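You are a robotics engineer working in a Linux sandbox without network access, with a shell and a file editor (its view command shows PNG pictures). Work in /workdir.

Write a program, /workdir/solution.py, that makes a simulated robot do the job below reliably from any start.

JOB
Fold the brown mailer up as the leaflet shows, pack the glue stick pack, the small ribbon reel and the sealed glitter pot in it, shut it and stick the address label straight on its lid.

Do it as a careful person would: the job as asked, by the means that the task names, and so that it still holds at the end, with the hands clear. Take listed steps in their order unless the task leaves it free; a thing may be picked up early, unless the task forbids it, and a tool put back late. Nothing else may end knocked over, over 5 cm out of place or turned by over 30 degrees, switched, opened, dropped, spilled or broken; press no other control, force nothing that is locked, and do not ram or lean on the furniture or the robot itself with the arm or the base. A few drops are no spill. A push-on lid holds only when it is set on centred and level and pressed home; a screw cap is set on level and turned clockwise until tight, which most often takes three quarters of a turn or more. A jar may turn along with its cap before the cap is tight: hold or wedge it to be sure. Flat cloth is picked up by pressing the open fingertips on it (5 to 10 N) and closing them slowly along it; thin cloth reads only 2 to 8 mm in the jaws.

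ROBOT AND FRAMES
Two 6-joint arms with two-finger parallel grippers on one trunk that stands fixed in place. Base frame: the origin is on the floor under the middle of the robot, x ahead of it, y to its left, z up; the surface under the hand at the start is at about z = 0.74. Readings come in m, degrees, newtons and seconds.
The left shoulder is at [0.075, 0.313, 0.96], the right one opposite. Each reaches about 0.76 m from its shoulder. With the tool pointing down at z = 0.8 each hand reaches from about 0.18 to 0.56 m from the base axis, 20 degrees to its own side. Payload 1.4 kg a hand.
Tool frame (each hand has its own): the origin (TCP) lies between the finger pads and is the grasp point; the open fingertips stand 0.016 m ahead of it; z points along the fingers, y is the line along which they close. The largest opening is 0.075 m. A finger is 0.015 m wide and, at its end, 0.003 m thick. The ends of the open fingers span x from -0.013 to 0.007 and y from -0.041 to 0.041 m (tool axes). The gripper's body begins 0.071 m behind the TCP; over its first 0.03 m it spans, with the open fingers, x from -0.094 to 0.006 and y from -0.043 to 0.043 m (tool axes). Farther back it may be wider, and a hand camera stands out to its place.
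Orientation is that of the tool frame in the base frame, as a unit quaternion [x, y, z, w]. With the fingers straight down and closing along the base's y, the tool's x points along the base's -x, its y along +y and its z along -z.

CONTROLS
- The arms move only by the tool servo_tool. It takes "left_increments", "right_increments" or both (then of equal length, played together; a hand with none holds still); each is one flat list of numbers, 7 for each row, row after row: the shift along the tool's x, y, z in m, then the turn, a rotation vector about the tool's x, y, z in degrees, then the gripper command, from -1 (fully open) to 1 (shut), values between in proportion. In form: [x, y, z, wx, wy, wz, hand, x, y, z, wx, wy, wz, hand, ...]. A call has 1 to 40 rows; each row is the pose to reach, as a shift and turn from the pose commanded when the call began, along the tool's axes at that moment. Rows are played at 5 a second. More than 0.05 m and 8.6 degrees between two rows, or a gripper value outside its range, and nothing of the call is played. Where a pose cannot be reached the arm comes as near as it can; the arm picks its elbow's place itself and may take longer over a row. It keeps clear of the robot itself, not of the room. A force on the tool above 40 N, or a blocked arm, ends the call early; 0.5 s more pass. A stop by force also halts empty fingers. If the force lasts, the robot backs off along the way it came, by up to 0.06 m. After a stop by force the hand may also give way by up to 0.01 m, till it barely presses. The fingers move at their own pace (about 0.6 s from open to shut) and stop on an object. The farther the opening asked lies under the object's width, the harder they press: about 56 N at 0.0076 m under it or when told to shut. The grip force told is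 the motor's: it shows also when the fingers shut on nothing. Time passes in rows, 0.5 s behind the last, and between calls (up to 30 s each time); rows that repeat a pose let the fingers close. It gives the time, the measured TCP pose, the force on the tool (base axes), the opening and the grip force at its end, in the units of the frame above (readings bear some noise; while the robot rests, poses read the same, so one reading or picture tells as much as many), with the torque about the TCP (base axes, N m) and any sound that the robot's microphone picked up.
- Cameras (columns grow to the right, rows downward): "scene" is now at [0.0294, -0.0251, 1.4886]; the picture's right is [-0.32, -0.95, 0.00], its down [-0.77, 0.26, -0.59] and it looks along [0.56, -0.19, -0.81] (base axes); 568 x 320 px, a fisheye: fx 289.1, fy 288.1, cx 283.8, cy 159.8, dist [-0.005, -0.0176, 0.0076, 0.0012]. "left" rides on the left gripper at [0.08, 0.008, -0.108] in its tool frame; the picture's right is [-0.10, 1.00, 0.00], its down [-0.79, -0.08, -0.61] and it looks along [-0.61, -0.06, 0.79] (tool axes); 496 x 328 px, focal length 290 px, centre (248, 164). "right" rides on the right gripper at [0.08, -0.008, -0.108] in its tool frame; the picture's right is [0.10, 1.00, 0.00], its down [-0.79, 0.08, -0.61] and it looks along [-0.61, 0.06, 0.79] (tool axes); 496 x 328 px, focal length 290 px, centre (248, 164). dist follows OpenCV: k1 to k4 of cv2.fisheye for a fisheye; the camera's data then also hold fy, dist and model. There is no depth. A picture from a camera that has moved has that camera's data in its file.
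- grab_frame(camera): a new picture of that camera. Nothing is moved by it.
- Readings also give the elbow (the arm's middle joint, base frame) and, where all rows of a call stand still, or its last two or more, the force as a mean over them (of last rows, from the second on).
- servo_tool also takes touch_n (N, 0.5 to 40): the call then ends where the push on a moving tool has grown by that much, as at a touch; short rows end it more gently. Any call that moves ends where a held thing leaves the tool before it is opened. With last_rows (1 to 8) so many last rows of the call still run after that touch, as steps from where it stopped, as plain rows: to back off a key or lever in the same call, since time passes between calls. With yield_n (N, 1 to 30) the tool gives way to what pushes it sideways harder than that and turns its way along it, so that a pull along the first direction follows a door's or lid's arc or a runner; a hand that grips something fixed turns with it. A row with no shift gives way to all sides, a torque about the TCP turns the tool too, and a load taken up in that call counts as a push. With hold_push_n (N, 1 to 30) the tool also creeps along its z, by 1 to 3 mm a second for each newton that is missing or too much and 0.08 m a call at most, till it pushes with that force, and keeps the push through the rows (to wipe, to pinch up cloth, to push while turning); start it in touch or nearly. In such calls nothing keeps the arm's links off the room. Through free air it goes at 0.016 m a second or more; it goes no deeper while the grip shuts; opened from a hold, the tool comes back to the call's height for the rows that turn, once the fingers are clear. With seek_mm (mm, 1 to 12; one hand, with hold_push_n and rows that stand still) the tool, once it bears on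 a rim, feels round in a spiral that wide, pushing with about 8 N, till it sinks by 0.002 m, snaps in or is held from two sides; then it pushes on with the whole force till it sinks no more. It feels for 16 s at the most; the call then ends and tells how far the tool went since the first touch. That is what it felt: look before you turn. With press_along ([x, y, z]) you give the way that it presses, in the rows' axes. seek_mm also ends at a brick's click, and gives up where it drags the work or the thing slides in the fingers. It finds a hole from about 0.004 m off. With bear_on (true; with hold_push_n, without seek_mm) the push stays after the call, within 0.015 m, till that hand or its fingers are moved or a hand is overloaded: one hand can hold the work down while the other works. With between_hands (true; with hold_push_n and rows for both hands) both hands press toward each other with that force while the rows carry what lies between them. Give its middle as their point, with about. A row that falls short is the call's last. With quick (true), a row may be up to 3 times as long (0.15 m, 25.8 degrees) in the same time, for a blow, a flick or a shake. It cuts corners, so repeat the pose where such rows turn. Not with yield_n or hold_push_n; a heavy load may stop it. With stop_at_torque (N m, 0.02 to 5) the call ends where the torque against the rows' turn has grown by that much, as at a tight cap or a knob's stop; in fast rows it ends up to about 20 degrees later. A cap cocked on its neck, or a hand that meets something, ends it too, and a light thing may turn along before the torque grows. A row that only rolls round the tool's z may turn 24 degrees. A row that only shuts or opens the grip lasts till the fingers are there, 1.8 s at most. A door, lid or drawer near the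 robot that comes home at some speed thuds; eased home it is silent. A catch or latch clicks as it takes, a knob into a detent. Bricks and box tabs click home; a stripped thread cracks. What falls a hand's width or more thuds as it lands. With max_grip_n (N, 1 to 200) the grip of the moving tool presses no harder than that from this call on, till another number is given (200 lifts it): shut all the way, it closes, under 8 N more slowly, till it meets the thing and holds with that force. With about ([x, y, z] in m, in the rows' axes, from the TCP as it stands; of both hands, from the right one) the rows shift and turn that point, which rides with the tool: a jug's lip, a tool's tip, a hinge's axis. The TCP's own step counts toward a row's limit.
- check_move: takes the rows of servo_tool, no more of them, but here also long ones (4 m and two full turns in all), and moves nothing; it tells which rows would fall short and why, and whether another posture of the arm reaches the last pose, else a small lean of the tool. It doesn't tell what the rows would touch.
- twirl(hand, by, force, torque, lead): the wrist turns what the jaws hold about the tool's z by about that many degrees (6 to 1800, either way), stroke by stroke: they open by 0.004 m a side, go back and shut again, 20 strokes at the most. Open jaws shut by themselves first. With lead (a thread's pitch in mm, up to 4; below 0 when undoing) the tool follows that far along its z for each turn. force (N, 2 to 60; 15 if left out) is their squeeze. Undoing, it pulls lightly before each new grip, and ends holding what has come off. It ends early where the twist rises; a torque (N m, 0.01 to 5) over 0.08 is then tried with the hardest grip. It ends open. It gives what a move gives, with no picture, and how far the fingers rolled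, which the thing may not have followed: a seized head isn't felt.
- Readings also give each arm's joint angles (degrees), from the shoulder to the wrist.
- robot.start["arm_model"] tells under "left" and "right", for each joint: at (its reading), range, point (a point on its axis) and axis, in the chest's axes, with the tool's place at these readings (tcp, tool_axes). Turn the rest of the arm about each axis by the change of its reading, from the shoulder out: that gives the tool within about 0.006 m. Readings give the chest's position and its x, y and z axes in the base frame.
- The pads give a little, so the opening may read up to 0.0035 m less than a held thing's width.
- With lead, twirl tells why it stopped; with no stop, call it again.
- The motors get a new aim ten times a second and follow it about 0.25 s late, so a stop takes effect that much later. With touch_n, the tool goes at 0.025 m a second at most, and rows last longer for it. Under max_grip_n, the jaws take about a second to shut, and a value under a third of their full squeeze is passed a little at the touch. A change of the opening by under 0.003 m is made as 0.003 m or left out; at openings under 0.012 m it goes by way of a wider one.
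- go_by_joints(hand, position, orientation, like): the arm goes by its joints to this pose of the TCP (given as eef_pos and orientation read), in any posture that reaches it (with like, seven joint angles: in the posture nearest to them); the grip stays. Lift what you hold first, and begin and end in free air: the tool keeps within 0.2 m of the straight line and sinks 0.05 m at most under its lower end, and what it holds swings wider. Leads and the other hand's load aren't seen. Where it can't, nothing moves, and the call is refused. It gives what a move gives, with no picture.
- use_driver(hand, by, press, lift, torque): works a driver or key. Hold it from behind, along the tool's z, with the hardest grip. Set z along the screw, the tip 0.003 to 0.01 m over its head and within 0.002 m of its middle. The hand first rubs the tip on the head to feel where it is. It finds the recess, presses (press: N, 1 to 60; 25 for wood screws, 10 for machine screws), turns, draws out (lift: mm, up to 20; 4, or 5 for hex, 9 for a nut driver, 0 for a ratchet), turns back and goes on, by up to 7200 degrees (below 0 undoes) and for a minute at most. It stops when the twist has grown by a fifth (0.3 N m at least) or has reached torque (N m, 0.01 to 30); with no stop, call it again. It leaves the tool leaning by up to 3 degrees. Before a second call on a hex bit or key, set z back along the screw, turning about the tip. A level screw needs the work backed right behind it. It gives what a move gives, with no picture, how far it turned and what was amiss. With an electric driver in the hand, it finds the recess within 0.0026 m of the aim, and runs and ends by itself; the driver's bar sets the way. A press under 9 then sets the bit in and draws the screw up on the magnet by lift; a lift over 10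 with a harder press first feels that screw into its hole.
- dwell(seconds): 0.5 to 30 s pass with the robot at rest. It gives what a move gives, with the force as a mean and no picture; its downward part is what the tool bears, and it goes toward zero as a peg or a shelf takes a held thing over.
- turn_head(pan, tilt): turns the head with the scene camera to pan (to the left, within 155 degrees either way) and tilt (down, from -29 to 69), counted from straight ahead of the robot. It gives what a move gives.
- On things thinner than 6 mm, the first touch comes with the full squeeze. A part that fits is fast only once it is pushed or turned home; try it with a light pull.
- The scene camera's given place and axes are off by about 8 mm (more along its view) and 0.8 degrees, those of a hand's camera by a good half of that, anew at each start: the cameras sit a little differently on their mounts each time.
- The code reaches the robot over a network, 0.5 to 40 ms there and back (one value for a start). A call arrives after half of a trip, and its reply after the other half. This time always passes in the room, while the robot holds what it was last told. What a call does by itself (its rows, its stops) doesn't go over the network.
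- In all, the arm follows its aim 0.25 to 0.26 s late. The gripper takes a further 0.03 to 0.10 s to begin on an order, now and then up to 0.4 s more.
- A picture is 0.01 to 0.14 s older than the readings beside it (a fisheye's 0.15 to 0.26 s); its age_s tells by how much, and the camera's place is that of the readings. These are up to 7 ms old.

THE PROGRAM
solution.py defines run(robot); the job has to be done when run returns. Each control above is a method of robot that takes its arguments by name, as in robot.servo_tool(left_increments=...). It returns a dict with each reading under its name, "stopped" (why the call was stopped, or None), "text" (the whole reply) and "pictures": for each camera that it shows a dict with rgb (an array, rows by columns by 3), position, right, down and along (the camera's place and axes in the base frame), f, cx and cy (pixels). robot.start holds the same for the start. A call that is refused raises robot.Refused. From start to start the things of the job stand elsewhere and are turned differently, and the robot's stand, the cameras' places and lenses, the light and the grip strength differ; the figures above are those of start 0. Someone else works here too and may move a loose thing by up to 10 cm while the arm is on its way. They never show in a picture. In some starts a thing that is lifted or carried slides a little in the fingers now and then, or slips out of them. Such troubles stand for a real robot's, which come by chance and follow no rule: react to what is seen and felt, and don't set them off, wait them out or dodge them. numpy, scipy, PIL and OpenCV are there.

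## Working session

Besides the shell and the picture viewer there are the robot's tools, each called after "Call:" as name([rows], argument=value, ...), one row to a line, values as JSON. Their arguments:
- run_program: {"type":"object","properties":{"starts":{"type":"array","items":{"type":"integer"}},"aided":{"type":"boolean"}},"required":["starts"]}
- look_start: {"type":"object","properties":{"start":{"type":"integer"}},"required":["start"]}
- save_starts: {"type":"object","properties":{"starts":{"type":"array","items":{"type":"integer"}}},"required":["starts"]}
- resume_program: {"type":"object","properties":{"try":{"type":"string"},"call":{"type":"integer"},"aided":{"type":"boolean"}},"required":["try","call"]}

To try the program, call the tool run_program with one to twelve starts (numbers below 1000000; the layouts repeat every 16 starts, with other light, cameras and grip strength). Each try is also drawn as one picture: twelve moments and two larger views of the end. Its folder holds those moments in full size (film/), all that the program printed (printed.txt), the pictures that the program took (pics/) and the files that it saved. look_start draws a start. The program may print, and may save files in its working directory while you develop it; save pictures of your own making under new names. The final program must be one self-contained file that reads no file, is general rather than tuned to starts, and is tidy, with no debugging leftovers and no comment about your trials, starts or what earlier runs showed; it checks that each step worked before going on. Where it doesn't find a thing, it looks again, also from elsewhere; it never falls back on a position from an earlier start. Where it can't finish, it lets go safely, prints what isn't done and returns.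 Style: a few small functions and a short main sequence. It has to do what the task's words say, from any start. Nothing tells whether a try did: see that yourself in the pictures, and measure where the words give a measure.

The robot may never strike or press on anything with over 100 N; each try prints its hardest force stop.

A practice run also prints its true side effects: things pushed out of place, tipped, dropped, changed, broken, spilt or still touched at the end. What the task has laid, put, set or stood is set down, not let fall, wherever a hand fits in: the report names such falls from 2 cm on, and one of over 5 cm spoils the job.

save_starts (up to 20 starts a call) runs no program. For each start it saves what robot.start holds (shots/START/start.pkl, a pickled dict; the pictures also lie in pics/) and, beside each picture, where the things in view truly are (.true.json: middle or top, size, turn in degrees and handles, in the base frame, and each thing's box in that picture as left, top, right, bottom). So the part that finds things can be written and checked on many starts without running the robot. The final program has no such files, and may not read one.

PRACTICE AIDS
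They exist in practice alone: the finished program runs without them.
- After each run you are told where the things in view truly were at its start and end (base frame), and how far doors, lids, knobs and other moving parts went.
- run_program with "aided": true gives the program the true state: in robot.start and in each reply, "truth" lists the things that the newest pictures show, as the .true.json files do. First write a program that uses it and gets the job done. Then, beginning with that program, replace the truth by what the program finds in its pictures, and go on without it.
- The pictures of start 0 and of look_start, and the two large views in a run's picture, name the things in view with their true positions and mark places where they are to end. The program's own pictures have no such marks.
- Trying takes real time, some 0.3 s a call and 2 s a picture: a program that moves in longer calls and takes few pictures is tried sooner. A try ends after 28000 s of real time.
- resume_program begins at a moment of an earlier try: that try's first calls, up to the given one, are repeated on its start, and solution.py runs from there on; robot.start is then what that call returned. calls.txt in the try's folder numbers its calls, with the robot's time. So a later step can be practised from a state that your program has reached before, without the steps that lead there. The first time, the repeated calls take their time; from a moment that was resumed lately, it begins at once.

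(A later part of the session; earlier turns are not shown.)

```bash
cd /workdir; ls; wc -l src/*.py dev/*.py
```

```text
dev
mk.sh
pics
runs
shots
solution.py
src
start0
v
    85 src/10_geometry.py
    69 src/20_arm.py
    97 src/30_mailer.py
   222 src/40_vision.py
   221 src/50_rig.py
   137 src/60_shift.py
   159 src/70_fold.py
    16 dev/armov.py
    33 dev/base0.py
    38 dev/box.py
    14 dev/cal1.py
    32 dev/cal2.py
    17 dev/cal3.py
    20 dev/cal4.py
    10 dev/cam.py
    59 dev/core.py
    73 dev/debug.py
    12 dev/e1.py
    32 dev/e10.py
    31 dev/e11.py
    37 dev/e12.py
    32 dev/e13.py
    52 dev/e14.py
    27 dev/e15.py
    33 dev/e16.py
    38 dev/e17.py
    42 dev/e18.py
    25 dev/e19.py
    28 dev/e2.py
    22 dev/e20.py
    25 dev/e3.py
    26 dev/e4.py
    27 dev/e5.py
    21 dev/e6.py
    31 dev/e7.py
    37 dev/e8.py
    40 dev/e9.py
    16 dev/edges.py
    82 dev/exp.py
    46 dev/fit_arms.py
    18 dev/fit_arms2.py
    15 dev/fit_arms3.py
     9 dev/fit_trunk.py
    19 dev/fric.py
    29 dev/hand.py
    12 dev/k1.py
    19 dev/k2.py
    12 dev/k3.py
    19 dev/k4.py
     9 dev/k5.py
    21 dev/k6.py
    82 dev/kit.py
    15 dev/lay.py
    24 dev/lib.py
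    17 dev/mont.py
    10 dev/ov.py
    18 dev/p1.py
    42 dev/plan.py
    25 dev/plot.py
    25 dev/prim.py
    18 dev/prim2.py
     9 dev/r1.py
    38 dev/r10.py
    38 dev/r11.py
    11 dev/r12.py
    26 dev/r13.py
    15 dev/r14.py
    22 dev/r15.py
    19 dev/r16.py
    62 dev/r17.py
    22 dev/r2.py
     7 dev/r3.py
    18 dev/r4.py
    19 dev/r5.py
     8 dev/r6.py
    16 dev/r7.py
    17 dev/r8.py
    41 dev/r9.py
    12 dev/rect.py
    74 dev/side.py
    17 dev/t1.py
    21 dev/t2.py
    24 dev/t3.py
    21 dev/t4.py
    18 dev/t5.py
    45 dev/vis0.py
  3142 total
```

```bash
cd /workdir; cat src/10_geometry.py src/20_arm.py src/30_mailer.py
```

```text
"""Fold the mailer, pack the three items, shut it and stick the address label on its lid.

Lengths are in metres and angles in degrees. The mailer's own axes are u (to its right), v (from the
front wall to the lid) and w (up). Its pose, its crease angles and the errors of both arms and of all
cameras are estimated together by fitting a model of the blank to the edges seen in the pictures.
"""
from collections import namedtuple

import cv2
import numpy as np
from scipy.ndimage import map_coordinates, uniform_filter1d
from scipy.spatial.transform import Rotation

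TABLE = 0.74
SIDE = {'left': 1, 'right': -1}
OTHER = {'left': 'right', 'right': 'left'}
X, Y, Z = np.eye(3)
DOWN = np.diag([-1., 1, -1])


class Trouble(Exception):
    """A step did not go as planned."""


# ---------------------------------------------------------------- geometry

def sind(a):
    return np.sin(np.radians(a))


def cosd(a):
    return np.cos(np.radians(a))


def wrap(a):
    return (a + 180) % 360 - 180


def unit(v):
    return v / (np.linalg.norm(v, axis=-1, keepdims=True) + 1e-12)


def spin(vector):
    return cv2.Rodrigues(np.radians(np.asarray(vector, float)))[0]


def spin_between(A, B):
    return Rotation.from_matrix(A.T @ B).as_rotvec(degrees=True)


def frame(z, x):
    z = unit(z)
    x = unit(x - z * (z @ x))
    return np.column_stack([x, np.cross(z, x), z])


def shifts(axes):
    """Twists (velocity of the origin, rate of turn) of unit shifts along these axes."""
    return np.hstack([axes, 0 * axes])


def turns(axes, points):
    """Twists of turns by one degree about these axes through these points."""
    return np.radians(np.hstack([np.cross(points, axes), axes]))


def camera_of(picture):
    return np.array(picture['position']), np.column_stack([picture['right'], picture['down'], picture['along']])


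def project(picture, camera, points):
    """Pixels of points in the base frame."""
    d = (points - camera[0]) @ camera[1]
    centre = [picture['cx'], picture['cy']]
    if picture.get('model') != 'fisheye':
        return d[..., :2] / np.maximum(d[..., 2:], 1e-3) * picture['f'] + centre
    r = np.hypot(d[..., :1], d[..., 1:2]) + 1e-9
    a = np.arctan2(r, d[..., 2:])
    a = a * (1 + sum(k * a ** (2 * i + 2) for i, k in enumerate(picture['dist'])))
    return d[..., :2] * a / r * [picture['f'], picture['fy']] + centre


def sample(image, pixels):
    return map_coordinates(image, [pixels[..., 1], pixels[..., 0]], order=1, cval=np.nan)


# ---------------------------------------------------------------- the arms

LIMITS = np.array([[-148, 173], [-88, 118], [2, 175], [-88, 88], [2, 178], [-118, 118]], float)
STIFFNESS = np.array([80, 80, 80, 11, 11, 11.])  # N m per radian
TIP = 0.016                                      # the fingertips stand this far ahead of the TCP


def shoulder(hand):
    return np.array([0.06, 0.3 * SIDE[hand], 0.96])


def joints(hand, tip, R):
    """Joint angles for a pose of the fingertips, and how many degrees they stay within their limits."""
    s = SIDE[hand]
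    wrist = tip - R @ [0.044, 0, 0.1663 + TIP] - shoulder(hand)
    swing = np.degrees(np.arctan2(wrist[1], wrist[0]))
    pitch, yaw, roll = Rotation.from_matrix(spin(-swing * Z) @ R @ DOWN).as_euler('YXZ', degrees=True)
    r, h = np.hypot(*wrist[:2]) - 0.02 + 0.074 * sind(pitch), wrist[2] + 0.074 * cosd(pitch)
    a, b, d = 0.264, 0.2522, np.hypot(r, h)
    bend, rise = np.degrees(np.arccos(np.clip([(d * d - a * a - b * b) / (2 * a * b), (d * d + a * a - b * b) / (2 * a * d)], -1, 1)))
    upper, elbow = np.degrees(np.arctan2(r, h)) - rise, bend + 13.76
    q = np.array([-s * swing, upper, elbow, 180 + pitch - upper - elbow, 90 + s * yaw, s * roll])
    return q, min(*(q - LIMITS[:, 0]), *(LIMITS[:, 1] - q), 1000 * (a + b - d) - 2)


def forward(hand, q):
    """The pose of the fingertips for joint angles, and each joint's axis and a point on it."""
    s = SIDE[hand]
    links = [(shoulder(hand), -s * Z, 0), ([0.02, 0, 0], Y, 0), ([0, 0, 0.264], Y, 90),
             ([0.245, 0, 0.06], Y, 90), ([0, 0, -0.074], s * X, 90), ([0, 0, 0], s * Z, 0)]
    p, R, axes, points = np.zeros(3), np.eye(3), [], []
    for (offset, axis, zero), angle in zip(links, q):
        p = p + R @ offset
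        axes.append(R @ axis)
        points.append(p)
        R = R @ spin(axis * (angle - zero))
    return p + R @ [-0.044, 0, -0.1663 - TIP], R @ DOWN, np.array(axes), np.array(points)


def as_it_is(hand, errors, tip, R):
    """The true pose for a pose that is read, and the twists of the errors: shift, tilt, joint offsets."""
    tilt, base = spin([*errors[3:5], 0]), shoulder(hand)
    tip, R, axes, points = forward(hand, joints(hand, tip, R)[0] + errors[5:11])
    moved = (np.vstack([tip, base, base, points]) - base) @ tilt.T + base + errors[:3]
    return moved[0], tilt @ R, np.vstack([shifts(np.eye(3)), turns(np.vstack([X, Y, axes @ tilt.T]), moved[1:])])


def command_for(hand, errors, tip, R, force):
    """The joint angles to command for the soft arm to be at a true pose and exert a force there."""
    tilt, base = spin([*errors[3:5], 0]), shoulder(hand)
    tip = tilt.T @ (tip - errors[:3] - base) + base
    q, margin = joints(hand, tip, tilt.T @ R)
    axes, points = forward(hand, q)[2:]
    q = q - errors[5:11] + np.degrees(np.cross(axes, tip - points) @ force / STIFFNESS)
    return q, min(margin + 5, *(q - LIMITS[:, 0]), *(LIMITS[:, 1] - q), q[2] - 16)


def arm_balls(hand, tip, R, opening):
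    """Balls (x, y, z, radius) that fill the fingers, the gripper with its camera, and the arm."""
    finger = [(-2, 2, -4, 6), (-6, 3, -14, 9), (-5, 6, -28, 11), (-20, 5, -28, 11), (-9, 10, -48, 16), (-34, 10, -48, 16),
              (-12, 14, -70, 19), (-38, 14, -70, 19), (-62, 14, -70, 19)]
    body = [(x, y, -102, 22) for x in (-12, -44, -76) for y in (-25, 25)] + [(-44, 0, -140, 36), (40, 0, -150, 20), (88, 0, -141, 26)]
    balls = np.array([(x, s * (y + 500 * opening), z, r) for s in (-1, 1) for x, y, z, r in finger] + body) / 1000
    balls[:, :3] = tip + balls[:, :3] @ R.T
    axes, points = forward(hand, joints(hand, tip, R)[0])[2:]
    motor = [(*(points[4] + SIDE[hand] * out * axes[4]), 0.036) for out in (0.045, 0.072)]
    links = np.vstack([np.linspace(a, b, 6) for a, b in zip(points[1:4], points[2:5])])
    return np.vstack([balls, motor, np.c_[links, np.full(len(links), 0.05)]])

# ---------------------------------------------------------------- the mailer

Panel = namedtuple('Panel', 'parent crease way outline')
HALF_CARD = 0.0015


def mailer_panels():
    """Each panel's parent, a point of its crease, the way it points and its outline, all as it lies flat."""
    middle = {
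        'base': (None, 0, 0, [(88.5, -51.5), (88.5, 51.5)]),
        'front': ('base', -51.5, -1, [(0, -94), (8.5, -98.5), (11, -104.5), (85, -104.5), (85, -51.5)]),
        'back': ('base', 51.5, 1, [(85, 51.5), (85, 104.5)]),
        'lid': ('back', 104.5, 1, [(77, 104.5), (77, 204)]),
        'flap': ('lid', 204, 1, [(73, 204), (73, 233), (70, 241), (64, 248), (54, 252)])}
    ear = [(85, 53), (131, 53), (131, 86.5), (106, 101), (85, 101.5)]
    sides = {
        'front ear': ('front', 85, [(u, -v) for u, v in ear[::-1]]),
        'back ear': ('back', 85, ear),
        'outer': ('base', 88.5, [(88.5, -52), (141.5, -52), (141.5, 52), (88.5, 52)]),
        'top': ('outer', 141.5, [(141.5, -48.3), (148, -48.3), (148, 48.3), (141.5, 48.3)]),
        'inner': ('top', 148, [(148, -48.3), (197, -45.7), (197, 45.7), (148, 48.3)]),
        'wing': ('lid', 77, [(77, 106.5), (88, 109), (100, 118), (112, 133), (121.5, 150), (121.5, 181), (77, 201)])}
    panels = {name: (parent, (0, v), (0, way), half + [(-a, b) for a, b in half[::-1] if a])
              for name, (parent, v, way, half) in middle.items()}
    for hand, s in SIDE.items():
        for name, (parent, u, outline) in sides.items():
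            panels[f'{hand} {name}'] = (f'{hand} {parent}' if parent in sides else parent, (-s * u, 0), (-s, 0),
                                        [(-s * a, b) for a, b in outline[::-s]])
    return {name: Panel(parent, np.r_[crease, 1.5] / 1000, np.r_[way, 0.], np.array([(u, v, 1.5) for u, v in outline]) / 1000)
            for name, (parent, crease, way, outline) in panels.items()}


PANELS = mailer_panels()
NAMES = list(PANELS)
CREASES = NAMES[1:]


def carries(crease, name):
    return name is not None and (name == crease or carries(crease, PANELS[name].parent))


def panel_map():
    """Which panel covers each square millimetre of the flat blank; -1 for none."""
    cells = np.full((600, 600), -1, np.int16)
    for k, panel in enumerate(PANELS.values()):
        cv2.fillPoly(cells, [np.int32(np.round(panel.outline[:, :2] * 1000 + 300))], k)
    return cells


def panel_at(flat):
    cell = np.int32(np.clip(np.round(flat[..., :2] * 1000 + 300), 0, 599))
    return PANEL_MAP[cell[..., 1], cell[..., 0]]


def rim_points(spacing=0.007):
    """Points along all panel outlines: the panel, the place, the outward direction and whether the card is cut there."""
    found = []
    for k, panel in enumerate(PANELS.values()):
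        for a, b in zip(panel.outline, np.roll(panel.outline, -1, 0)):
            count = int(np.linalg.norm(b - a) / spacing) + 1
            for t in (np.arange(count) + 0.5) / count:
                point, out = a + t * (b - a), np.cross(unit(b - a), Z)
                beyond = panel_at(point + 0.002 * out)
                found.append((k, point, out, beyond < 0 or NAMES[beyond] != panel.parent and PANELS[NAMES[beyond]].parent != NAMES[k]))
    return [np.array(column) for column in zip(*found)]


PANEL_MAP = panel_map()
RIM_PANEL, RIM_POINT, RIM_OUT, RIM_CUT = rim_points()
RIM_CARRIED = np.array([[carries(crease, name) for crease in CREASES] for name in NAMES])[RIM_PANEL]


def fold(pose, angles):
    """Each panel's turn and shift from flat to base coordinates, and the twists of x, y, yaw and all creases."""
    placed = {'base': (spin(pose[2] * Z), np.array([*pose[:2], TABLE]))}
    axes, points = [Z], [placed['base'][1]]
    for name, angle in zip(CREASES, angles):
        panel = PANELS[name]
        R, t = placed[panel.parent]
        axis = np.array([panel.way[1], -panel.way[0], 0])
        bent = R @ spin(axis * angle)
        axes.append(R @ axis)
        points.append(t + R @ panel.crease)
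        placed[name] = bent, points[-1] - bent @ panel.crease
    R, t = map(np.array, zip(*placed.values()))
    return R, t, np.vstack([shifts(np.array([X, Y])), turns(np.array(axes), np.array(points))])


def first_hit(R, t, eye, points):
    """The panel that the ray from the eye through each point meets first; -1 for none."""
    start = np.einsum('kji,kj->ki', R, eye - t)[:, None]
    rays = (points - eye) @ R
    reach = (HALF_CARD * (1 + np.sign(start[..., 2] - HALF_CARD)) - start[..., 2]) / (rays[..., 2] + 1e-12)
    met = (panel_at(start + reach[..., None] * rays) == np.arange(len(R))[:, None]) & (reach > 0)
    return np.where(met.any(0), np.where(met, reach, np.inf).argmin(0), -1)
```

```bash
cd /workdir; cat src/40_vision.py src/50_rig.py
```

```text
# ---------------------------------------------------------------- fitting the model to pictures

ARM = {'left': slice(0, 11), 'right': slice(11, 22)}
MOUNT = {'left': slice(22, 28), 'right': slice(28, 34), 'scene': slice(34, 40)}
JITTER, POSE, ANGLES = slice(40, 46), slice(46, 49), slice(49, 49 + len(CREASES))
ARM_SPREAD = [.01, .006, .004, .7, .7, 1, 1, 1, 3, 2, 2]
ARM_DRIFT = [.0005] * 3 + [0, 0, .05, .05, .05, .15, .15, .15]
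MOUNT_SPREAD = {'left': [.003] * 3 + [.4] * 3, 'right': [.003] * 3 + [.4] * 3, 'scene': [.006] * 3 + [.6] * 3}
JITTER_SPREAD = {'left': [.001] * 3 + [.25] * 3, 'right': [.001] * 3 + [.25] * 3, 'scene': [.0003] * 3 + [.03] * 3}

View = namedtuple('View', 'name picture poses openings brown light')


def make_view(name, picture, poses, openings):
    rgb = cv2.GaussianBlur(np.float32(picture['rgb']), (0, 0), 0.6)
    return View(name, picture, poses, openings, rgb[..., 0] - rgb[..., 2], rgb.mean(2))


def true_camera(state, view):
    """The camera's true place and axes, and how each entry of the state moves it."""
    place, axes = camera_of(view.picture)
    twists = np.zeros((len(state), 6))
    if view.name in SIDE:
        tip, R = view.poses[view.name]
        true_tip, true_R, twists[ARM[view.name]] = as_it_is(view.name, state[ARM[view.name]], tip, R)
        place, axes = true_tip + true_R @ R.T @ (place - tip), true_R @ R.T @ axes
    twists[MOUNT[view.name]] = twists[JITTER] = np.vstack([shifts(axes.T), turns(axes.T, place)])
    error = state[MOUNT[view.name]] + state[JITTER]
    return (place + axes @ error[:3], axes @ spin(error[3:])), twists


def behind_arms(state, view, eye, points):
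    """Which points an arm hides from the eye."""
    balls = np.vstack([arm_balls(hand, *as_it_is(hand, state[ARM[hand]], *view.poses[hand])[:2], view.openings[hand])
                       for hand in SIDE])
    balls = balls[np.linalg.norm(balls[:, :3] - eye, axis=1) > 0.08]
    rays, centres = points - eye, balls[:, :3] - eye
    along = np.clip(unit(rays) @ centres.T, 0, np.linalg.norm(rays, axis=1)[:, None])
    misses = (centres ** 2).sum(1) + along ** 2 - 2 * along * (unit(rays) @ centres.T)
    return (misses < (balls[:, 3] + 0.003) ** 2).any(1)


Edges = namedtuple('Edges', 'index pixels steps shade J')


def visible_edges(state, view, chosen=slice(None)):
    """The rim points that should show as edges, with their pixels, a pixel's step outward and their Jacobian.

    Where more card lies beyond an edge, its shade tells whether that should be lighter (1) or darker (-1).
    """
    camera, camera_twists = true_camera(state, view)
    eye, index = camera[0], np.arange(len(RIM_PANEL))[chosen]
    R, t, twists = fold(state[POSE], state[ANGLES])
    faces = R[:, :, 2] * np.sign(((eye - t) * R[:, :, 2]).sum(1) - HALF_CARD)[:, None]
    panel = RIM_PANEL[index]
    out, face = np.einsum('nij,nj->ni', R[panel], RIM_OUT[index]), faces[panel]
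    points = np.einsum('nij,nj->ni', R[panel], RIM_POINT[index]) + t[panel] + HALF_CARD * face
    rays, pixel = unit(points - eye), np.linalg.norm(points - eye, axis=1)[:, None] / view.picture['f']
    normal = unit(np.cross(np.cross(face, out), rays))
    normal *= np.sign((normal * out).sum(1))[:, None]
    step = normal * pixel
    shows = (first_hit(R, t, eye, points - 2 * step - 0.0005 * out) == panel) & ((points - eye) @ camera[1][:, 2] > 0.04)
    beyond = first_hit(R, t, eye, points + 2 * step + 0.002 * normal)
    shade = np.where(beyond < 0, 0, np.fix(2.5 * (faces[beyond, 2].clip(0) - face[:, 2].clip(0))).clip(-1, 1))
    shows &= ((beyond < 0) | (shade != 0)) & ~behind_arms(state, view, eye, points)
    points = points - 2 * HALF_CARD * face * (RIM_CUT[index] & (shade > 0) & ((face * normal).sum(1) < 0))[:, None]
    wrench = np.hstack([normal, np.cross(points, normal)]) / pixel
    J = -wrench @ camera_twists.T
    J[:, POSE.start:] = wrench @ twists.T * np.hstack([np.ones((len(index), 3)), RIM_CARRIED[index]])
    pixels = project(view.picture, camera, points)
    shows &= ((pixels > 3) & (pixels < np.array(view.brown.shape[::-1]) - 4)).all(1)
    steps = project(view.picture, camera, points + step) - pixels
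    return Edges(*(column[shows] for column in (index, pixels, steps, shade, J)))


def edge_offsets(view, edges, reach):
    """How many pixels farther out than expected the edges lie; nan where none is within reach."""
    offsets = np.arange(-np.ceil(np.max(reach, initial=1)) - 1, np.ceil(np.max(reach, initial=1)) + 1.1, 0.5)
    spots = edges.pixels[:, None] + offsets[:, None] * edges.steps[:, None]
    inner = edges.shade[:, None] != 0
    profile = np.where(inner, -0.5 * edges.shade[:, None] * sample(view.light, spots), sample(view.brown, spots))
    fall, offsets = np.nan_to_num(profile[:, :-3] - profile[:, 3:]), offsets[:-3] + 0.75
    least = np.where(inner, 0.06, 0.15) * (np.abs(profile[:, :-3]) + 15)
    peak = (fall[:, 1:-1] >= fall[:, :-2]) & (fall[:, 1:-1] >= fall[:, 2:]) & (fall > least)[:, 1:-1]
    worth = peak * fall[:, 1:-1] * (1 - (offsets[1:-1] / np.reshape(reach, (-1, 1)) / 1.2) ** 2)
    best, rows = worth.argmax(1) + 1, np.arange(len(spots))
    a, b, c = (fall[rows, best + k] for k in (-1, 0, 1))
    return np.where(worth.max(1) > 0, offsets[best] + 0.25 * (a - c) / (a - 2 * b + c - 1e-6), np.nan)


def support(state, view, chosen=slice(None)):
    """For each rim point that should show, how well it lies on an edge (0 to 1)."""
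    return np.nan_to_num(np.exp(-(edge_offsets(view, visible_edges(state, view, chosen), 3) / 1.5) ** 2))


def refine(mean, covariance, view, state, narrowings=(1, .7, .5, .35, .2, .1, .05, 0)):
    """One picture's update of a Kalman filter, iterated from this state."""
    prior, spread = np.linalg.inv(covariance), covariance
    for narrowing in narrowings:
        edges = visible_edges(state, view)
        reach = np.clip(2.5 * narrowing * np.sqrt((edges.J @ covariance * edges.J).sum(1)), 3, 40)
        offsets = edge_offsets(view, edges, reach)
        J, reach, offsets = (a[np.isfinite(offsets)] for a in (edges.J, reach, offsets))
        change = 0 * state
        for _ in range(4):
            weights = 0.4 / (1 + ((offsets - J @ change) * 3 / reach) ** 2) ** 2 * 3 / reach
            spread = np.linalg.inv(prior + J.T * weights @ J)
            change = spread @ (J.T @ (weights * offsets) - prior @ (state - mean))
        state = state + change
    return state, (spread + spread.T) / 2


def scan_crease(state, view, crease, span):
    """The state with this crease at the angle, within the span, that fits the picture best."""
    k, trials = CREASES.index(crease), []
    for change in np.arange(-span, span + 1, 3.):
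        trial = state.copy()
        trial[ANGLES.start + k] += change
        fits = support(trial, view, RIM_CARRIED[:, k])
        trials.append(((fits - 0.2).sum() - (change / span) ** 2, trial))
    return max(trials, key=lambda trial: trial[0])[1]


def search_pose(state, view, yaws):
    """The state with the mailer at the place and the yaw where its outline matches the picture best."""
    camera, cell, half = true_camera(state, view)[0], 0.004, 80
    xs, ys = np.arange(-0.12, 0.95, cell), np.arange(-0.7, 0.7, cell)
    table = np.stack(np.broadcast_arrays(xs[:, None], ys, TABLE), -1)
    brown = np.nan_to_num(sample(view.brown / (view.light + 20), project(view.picture, camera, table)))
    brown = np.float32(np.clip(brown - np.median(brown[100:200, 100:250]).clip(max=0.05), 0, 0.2))
    trials = []
    for yaw in yaws:
        R, t, _ = fold([*state[POSE][:2], yaw], state[ANGLES])
        shape = np.zeros((2 * half + 1,) * 2, np.uint8)
        for panel, Q, shift in zip(PANELS.values(), R, t):
            rays = panel.outline @ Q.T + shift - camera[0]
            flat = camera[0][:2] + rays[:, :2] * (TABLE - camera[0][2]) / rays[:, 2:] - state[POSE][:2]
            cv2.fillPoly(shape, [np.int32(np.round(flat[:, ::-1] / cell + half))], 1)
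        inside, around = shape - cv2.erode(shape, np.ones((7, 7))), cv2.dilate(shape, np.ones((7, 7))) - shape
        match = cv2.matchTemplate(brown, np.float32(inside / inside.sum() - around / around.sum()), cv2.TM_CCORR)
        i, j = np.unravel_index(match.argmax(), match.shape)
        trials.append((match[i, j], xs[i + half], ys[j + half], yaw))
    state = state.copy()
    state[POSE] = max(trials)[1:]
    return state


def fingertip_pixels(light, expected):
    """Where the dark fingertips end near the expected pixels; nan if that isn't clear."""
    found = []
    for x, y in np.int32(expected):
        window = cv2.resize(light[y - 26:y + 34, x - 30:x + 30], None, fx=4, fy=4)
        labels = cv2.connectedComponents(np.uint8(window < (np.percentile(window[-30:], 15) + np.median(window[:24])) / 2))[1]
        ys, xs = np.nonzero(labels == np.bincount(labels[-1], minlength=2)[1:].argmax() + 1)
        top = ys.min(initial=len(labels))
        found.append([xs[ys < top + 6].mean() / 4 + x - 30.4, top / 4 + y - 26.5] if 0 < top < 210 else [np.nan] * 2)
    return np.array(found)


class Estimate:
    """All that is known of the arms' errors, the cameras' mounts and the mailer."""

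    def __init__(self):
        spread = np.r_[ARM_SPREAD, ARM_SPREAD, *MOUNT_SPREAD.values(), np.ones(9), [0.5] * len(CREASES)]
        self.state, self.covariance = np.zeros(len(spread)), np.diag(spread ** 2)

    @property
    def pose(self):
        return self.state[POSE].copy()

    def angle(self, crease):
        return self.state[ANGLES][CREASES.index(crease)]

    def spread(self, crease):
        return np.sqrt(self.covariance.diagonal()[ANGLES][CREASES.index(crease)])

    def doubt(self, entries, spread):
        self.covariance[entries, entries] += np.diag(np.square(spread))

    def reset(self, entries, values, spread):
        self.state[entries] = values
        self.covariance[entries, :] = self.covariance[:, entries] = 0
        self.doubt(entries, spread)

    def expect(self, crease, angle, spread=10):
        k = ANGLES.start + CREASES.index(crease)
        self.reset(slice(k, k + 1), angle, [spread])

    def take_in(self, view):
        """Fit the model to a picture. Tells whether it fitted; if not, the estimate stays as it was."""
        self.reset(JITTER, 0, JITTER_SPREAD[view.name])
        if view.name in SIDE:
            self.doubt(ARM[view.name], ARM_DRIFT)
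        state, covariance = refine(self.state, self.covariance, view, self.state)
        doubtful = [crease for crease in CREASES if self.spread(crease) > 5]
        for crease in doubtful:
            state = scan_crease(state, view, crease, 3 * round(self.spread(crease)))
        if doubtful:
            state, covariance = refine(self.state, self.covariance, view, state, (.1, .05, 0, 0))
        fits = support(state, view)
        if len(fits) < 20 or fits.mean() < 0.5:
            return False
        self.state, self.covariance = state, covariance
        return True

    def take_in_fingertips(self, views):
        """Tie a hand's camera to its fingertips, from pictures with one opening and changing backgrounds."""
        view = views[-1]
        camera, twists = true_camera(self.state, view)
        tip, R, _ = as_it_is(view.name, self.state[ARM[view.name]], *view.poses[view.name])
        points = np.array([tip + R @ [0.005, s * (view.openings[view.name] / 2 + 0.0015), 0] for s in (-1, 1)])
        expected = project(view.picture, camera, points)
        missed = (fingertip_pixels(np.percentile([v.light for v in views], 75, axis=0), expected) - expected).ravel()
        J = np.zeros((4, len(self.state)))
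        for k in range(len(self.state))[MOUNT[view.name]]:
            moved = points - 1e-3 * (twists[k, :3] + np.cross(twists[k, 3:], points))
            J[:, k] = 1e3 * (project(view.picture, camera, moved) - expected).ravel()
        J, missed = J[np.isfinite(missed)], missed[np.isfinite(missed)]
        gain = self.covariance @ J.T @ np.linalg.inv(J @ self.covariance @ J.T + np.eye(len(J)))
        self.state, self.covariance = self.state + gain @ missed, self.covariance - gain @ J @ self.covariance


# ---------------------------------------------------------------- moving and looking

OPEN = 0.075
FRICTION = np.array([.2, .25, .25, .2, .3, .2])  # degrees by which each joint trails its command
FLEX = 0.00025                                   # metres per newton by which the links bend, unseen by the readings
Way = namedtuple('Way', 'tip R opening force step', defaults=(0., np.zeros(3), 0.04))


def raised(way, height):
    return Way(way.tip + height * Z, way.R, way.opening)


def backed(way, distance):
    return Way(way.tip - distance * way.R[:, 2], way.R, way.opening)


def touching(point, R, toward=-Z, force=0 * Z, step=0.015):
    """The way that puts the shut fingers' foremost corner, toward a direction, on this point."""
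    x, y, _ = np.tanh(R.T @ toward / 0.1)
    return Way(point - R @ [0.0075 * x - 0.0025, 0.003 * y, 0], R, 0., force, step)


def leg(hand, start, end, count):
    """Poses from one set of joint angles to another, with the fingertips on a straight line if that is in reach."""
    poses = [forward(hand, q)[:2] for q in np.linspace(start, end, count + 1)]
    straight = [(tip, R) for tip, (_, R) in zip(np.linspace(poses[0][0], poses[-1][0], count + 1), poses)]
    return straight if all(joints(hand, *pose)[1] > 1 for pose in straight[1:-1]) else poses


def too_far(poses, step):
    return any(np.linalg.norm(b[0] - a[0]) > step or np.linalg.norm(spin_between(a[1], b[1])) > 8 for a, b in zip(poses, poses[1:]))


class Rig:
    """The robot, moved in true coordinates, and what its pictures have told."""

    def __init__(self, robot):
        self.robot, self.reply, self.known = robot, robot.start, Estimate()
        self.lag = {hand: np.zeros(6) for hand in SIDE}
        self.aim = {hand: joints(hand, *self.read(hand))[0] for hand in SIDE}

    def read(self, hand):
        R = Rotation.from_quat(self.reply[f'{hand}_orientation']).as_matrix()
        return np.array(self.reply[f'{hand}_eef_pos']) + TIP * R[:, 2], R

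    def pose(self, hand):
        return as_it_is(hand, self.known.state[ARM[hand]], *self.read(hand))[:2]

    def width(self, hand):
        return self.reply[f'{hand}_grip_width']

    def command(self, hand, way):
        return command_for(hand, self.known.state[ARM[hand]], way.tip + FLEX * way.force, way.R, way.force)

    def reaches(self, hand, ways, margin=3):
        return all(self.command(hand, way)[1] > margin for way in ways)

    def settle(self, *hands):
        """Take the commanded pose from the readings, of hands that rest in free air."""
        for hand in hands:
            self.aim[hand] = joints(hand, *self.read(hand))[0] + self.lag[hand]

    def move(self, paths, **options):
        """Take one hand or both through equally many ways."""
        if not all(self.reaches(hand, ways, 0) for hand, ways in paths.items()):
            raise Trouble('a pose is out of reach')
        rows = {hand: [(*forward(hand, self.aim[hand])[:2], None)] for hand in paths}
        for ways in zip(*paths.values()):
            legs = {}
            for hand, way in zip(paths, ways):
                q = self.command(hand, way)[0]
                self.lag[hand] = np.clip(q - self.aim[hand] + 2 * self.lag[hand], -FRICTION, FRICTION)
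                legs[hand], self.aim[hand] = (self.aim[hand], q + self.lag[hand]), q + self.lag[hand]
            count = 1
            while any(too_far(leg(hand, *legs[hand], count), way.step) for hand, way in zip(paths, ways)):
                count += 1
            for hand, way in zip(paths, ways):
                rows[hand] += [(*pose, way.opening) for pose in leg(hand, *legs[hand], count)[1:]]
        for first in range(0, max(map(len, rows.values())) - 1, 40):
            self.play({hand: rows[hand][first:first + 41] for hand in paths}, options)

    def play(self, rows, options):
        increments = {}
        for hand, ((tip0, R0, _), *rest) in rows.items():
            increments[f'{hand}_increments'] = [
                float(value) for tip, R, opening in rest for value in
                (*(R0.T @ (tip - TIP * R[:, 2] - tip0) + TIP * Z), *spin_between(R0, R), 1 - 2 * opening / OPEN)]
        try:
            self.reply = self.robot.servo_tool(**increments, **options)
        except self.robot.Refused as refusal:
            self.settle(*rows)
            raise Trouble(f'a move was refused: {refusal}')
        if self.reply['stopped'] or 'out of reach' in self.reply['text']:
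            self.lag = {hand: np.zeros(6) for hand in SIDE}
            self.settle(*SIDE)
            raise Trouble(f"a move ended early: {self.reply['stopped'] or 'out of reach'}")

    def arrive(self, paths):
        """A move that ends in free air."""
        self.move(paths)
        self.settle(*paths)

    def grip(self, hand, opening, **options):
        """Open or shut the jaws where they are. Tells how far they stay apart."""
        pose = forward(hand, self.aim[hand])[:2]
        self.play({hand: [(*pose, opening)] * 2}, options)
        return self.width(hand)

    def wait(self, seconds):
        self.reply = self.robot.dwell(seconds=seconds)

    def view(self, camera):
        self.reply = {**self.reply, **self.robot.grab_frame(camera=camera)}
        return make_view(camera, self.reply['pictures'][camera], {hand: self.read(hand) for hand in SIDE},
                         {hand: self.width(hand) for hand in SIDE})

    def look(self, camera):
        return self.known.take_in(self.view(camera))

    def mailer(self, hand='right'):
        return Place(self.known.pose, -SIDE[hand])


class Place:
    """The mailer's axes on the table; with u mirrored, the left hand can do as the right one does."""

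    def __init__(self, pose, mirror=1):
        self.origin, self.axes = np.array([*pose[:2], TABLE]), spin(pose[2] * Z) * [mirror, 1, 1]
        self.u, self.v = self.axes.T[:2]

    def at(self, u, v, w=0.):
        return self.origin + self.axes @ [u, v, w]

    def tool(self, lean_u, lean_v, camera):
        """A tool that leans toward +u and +v, with its camera toward a bearing counted from u."""
        return frame(-self.axes @ np.r_[np.tan(np.radians([lean_u, lean_v])), 1], self.axes @ [cosd(camera), sind(camera), 0])


def between(x, xs, rows):
    """Rows of numbers, given at the places xs, interpolated at x."""
    return np.array([np.interp(x, xs, column) for column in np.transpose(rows)])


def from_shoulder(hand, point, lean, sideways=0, roll=0):
    """A tool at this point that leans toward its shoulder and sideways; at no roll its camera is on the shoulder's side."""
    back = shoulder(hand) - point
    return Place([0, 0, np.degrees(np.arctan2(back[1], back[0]))]).tool(lean, sideways * SIDE[hand], roll * SIDE[hand])


def come_down(rig, ways, height=0.09):
    """Bring hands to just above these ways."""
    rig.arrive({hand: [raised(way, height), raised(way, 0.012)] for hand, way in ways.items()})


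def press(rig, hand, way, newtons):
    rig.move({hand: [way._replace(step=0.004), way._replace(force=-newtons * Z, step=0.012)]})


def let_go(rig, ways, height=0.09):
    rig.arrive({hand: [way._replace(force=0 * Z, step=0.02), raised(way, height)] for hand, way in ways.items()})


def park(rig, *hands, wide=False):
    """Lift these hands and take them to their own sides."""
    paths = {}
    for hand in hands:
        tip, R = rig.pose(hand)
        spot = np.array([0.22, 0.52 * SIDE[hand], 0.95] if wide else [0.25, 0.3 * SIDE[hand], 0.93])
        lifted = Way(tip + max(0, 0.87 - tip[2]) * Z, R, min(OPEN, rig.width(hand)))
        parked = Way(spot, from_shoulder(hand, spot, 0, 0, 45 if wide else 0), lifted.opening)
        paths[hand] = [lifted if rig.reaches(hand, [lifted]) else parked, parked]
    rig.arrive(paths)


def find_mailer(rig, yaws):
    """Search the table for the mailer, turned to one of these yaws."""
    for pan, tilt in (0, 62), (-12, 58), (12, 58):
        rig.reply = rig.robot.turn_head(pan=pan, tilt=tilt)
        rig.wait(0.5)
        view = rig.view('scene')
        for _ in range(2):
            rig.known.reset(POSE, search_pose(rig.known.state, view, yaws)[POSE], (0.008, 0.008, 3))
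        if rig.known.take_in(view):
            return view
    raise Trouble('the mailer is not to be seen')


def locate(rig, spread=(0.006, 0.006, 3)):
    """Fit the mailer anew in the scene camera's picture; search for it if it has been moved."""
    rig.known.doubt(POSE, spread)
    if not rig.look('scene'):
        park(rig, *SIDE)
        find_mailer(rig, rig.known.pose[2] + np.arange(-60, 61, 5))
    return rig.mailer()


def viewing_way(rig, hand, target, lean, sideways, roll):
    """A way from which the hand's camera sees the target, drawn toward the shoulder till it is in reach."""
    for nearer in np.arange(0, 0.3, 0.02):
        point = target + nearer * unit((shoulder(hand) - target) * [1, 1, 0])
        R = from_shoulder(hand, point, lean, sideways, roll)
        ray = R @ unit(np.array([-0.35, 0, 1]))
        way = Way(point + 0.1 * Z - 0.06 * ray * [1, 1, 0] / max(0.5, -ray[2]), R, OPEN)
        if rig.reaches(hand, [way], 8):
            return way
    raise Trouble('the mailer is out of reach')


def calibrate(rig, hand):
    """Learn the arm's errors from pictures of the flat blank in several postures."""
    views = []
    for posture in (10, 0, 0), (30, 0, 95), (20, 30, 60), (20, -25, -60), (35, 0, -95):
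        rig.arrive({hand: [viewing_way(rig, hand, rig.mailer().at(0, 0.04), *posture)]})
        views.append(rig.view(hand))
        if not rig.known.take_in(views[-1]):
            park(rig, hand)
            locate(rig)
    rig.known.take_in_fingertips(views)
    park(rig, hand)
```

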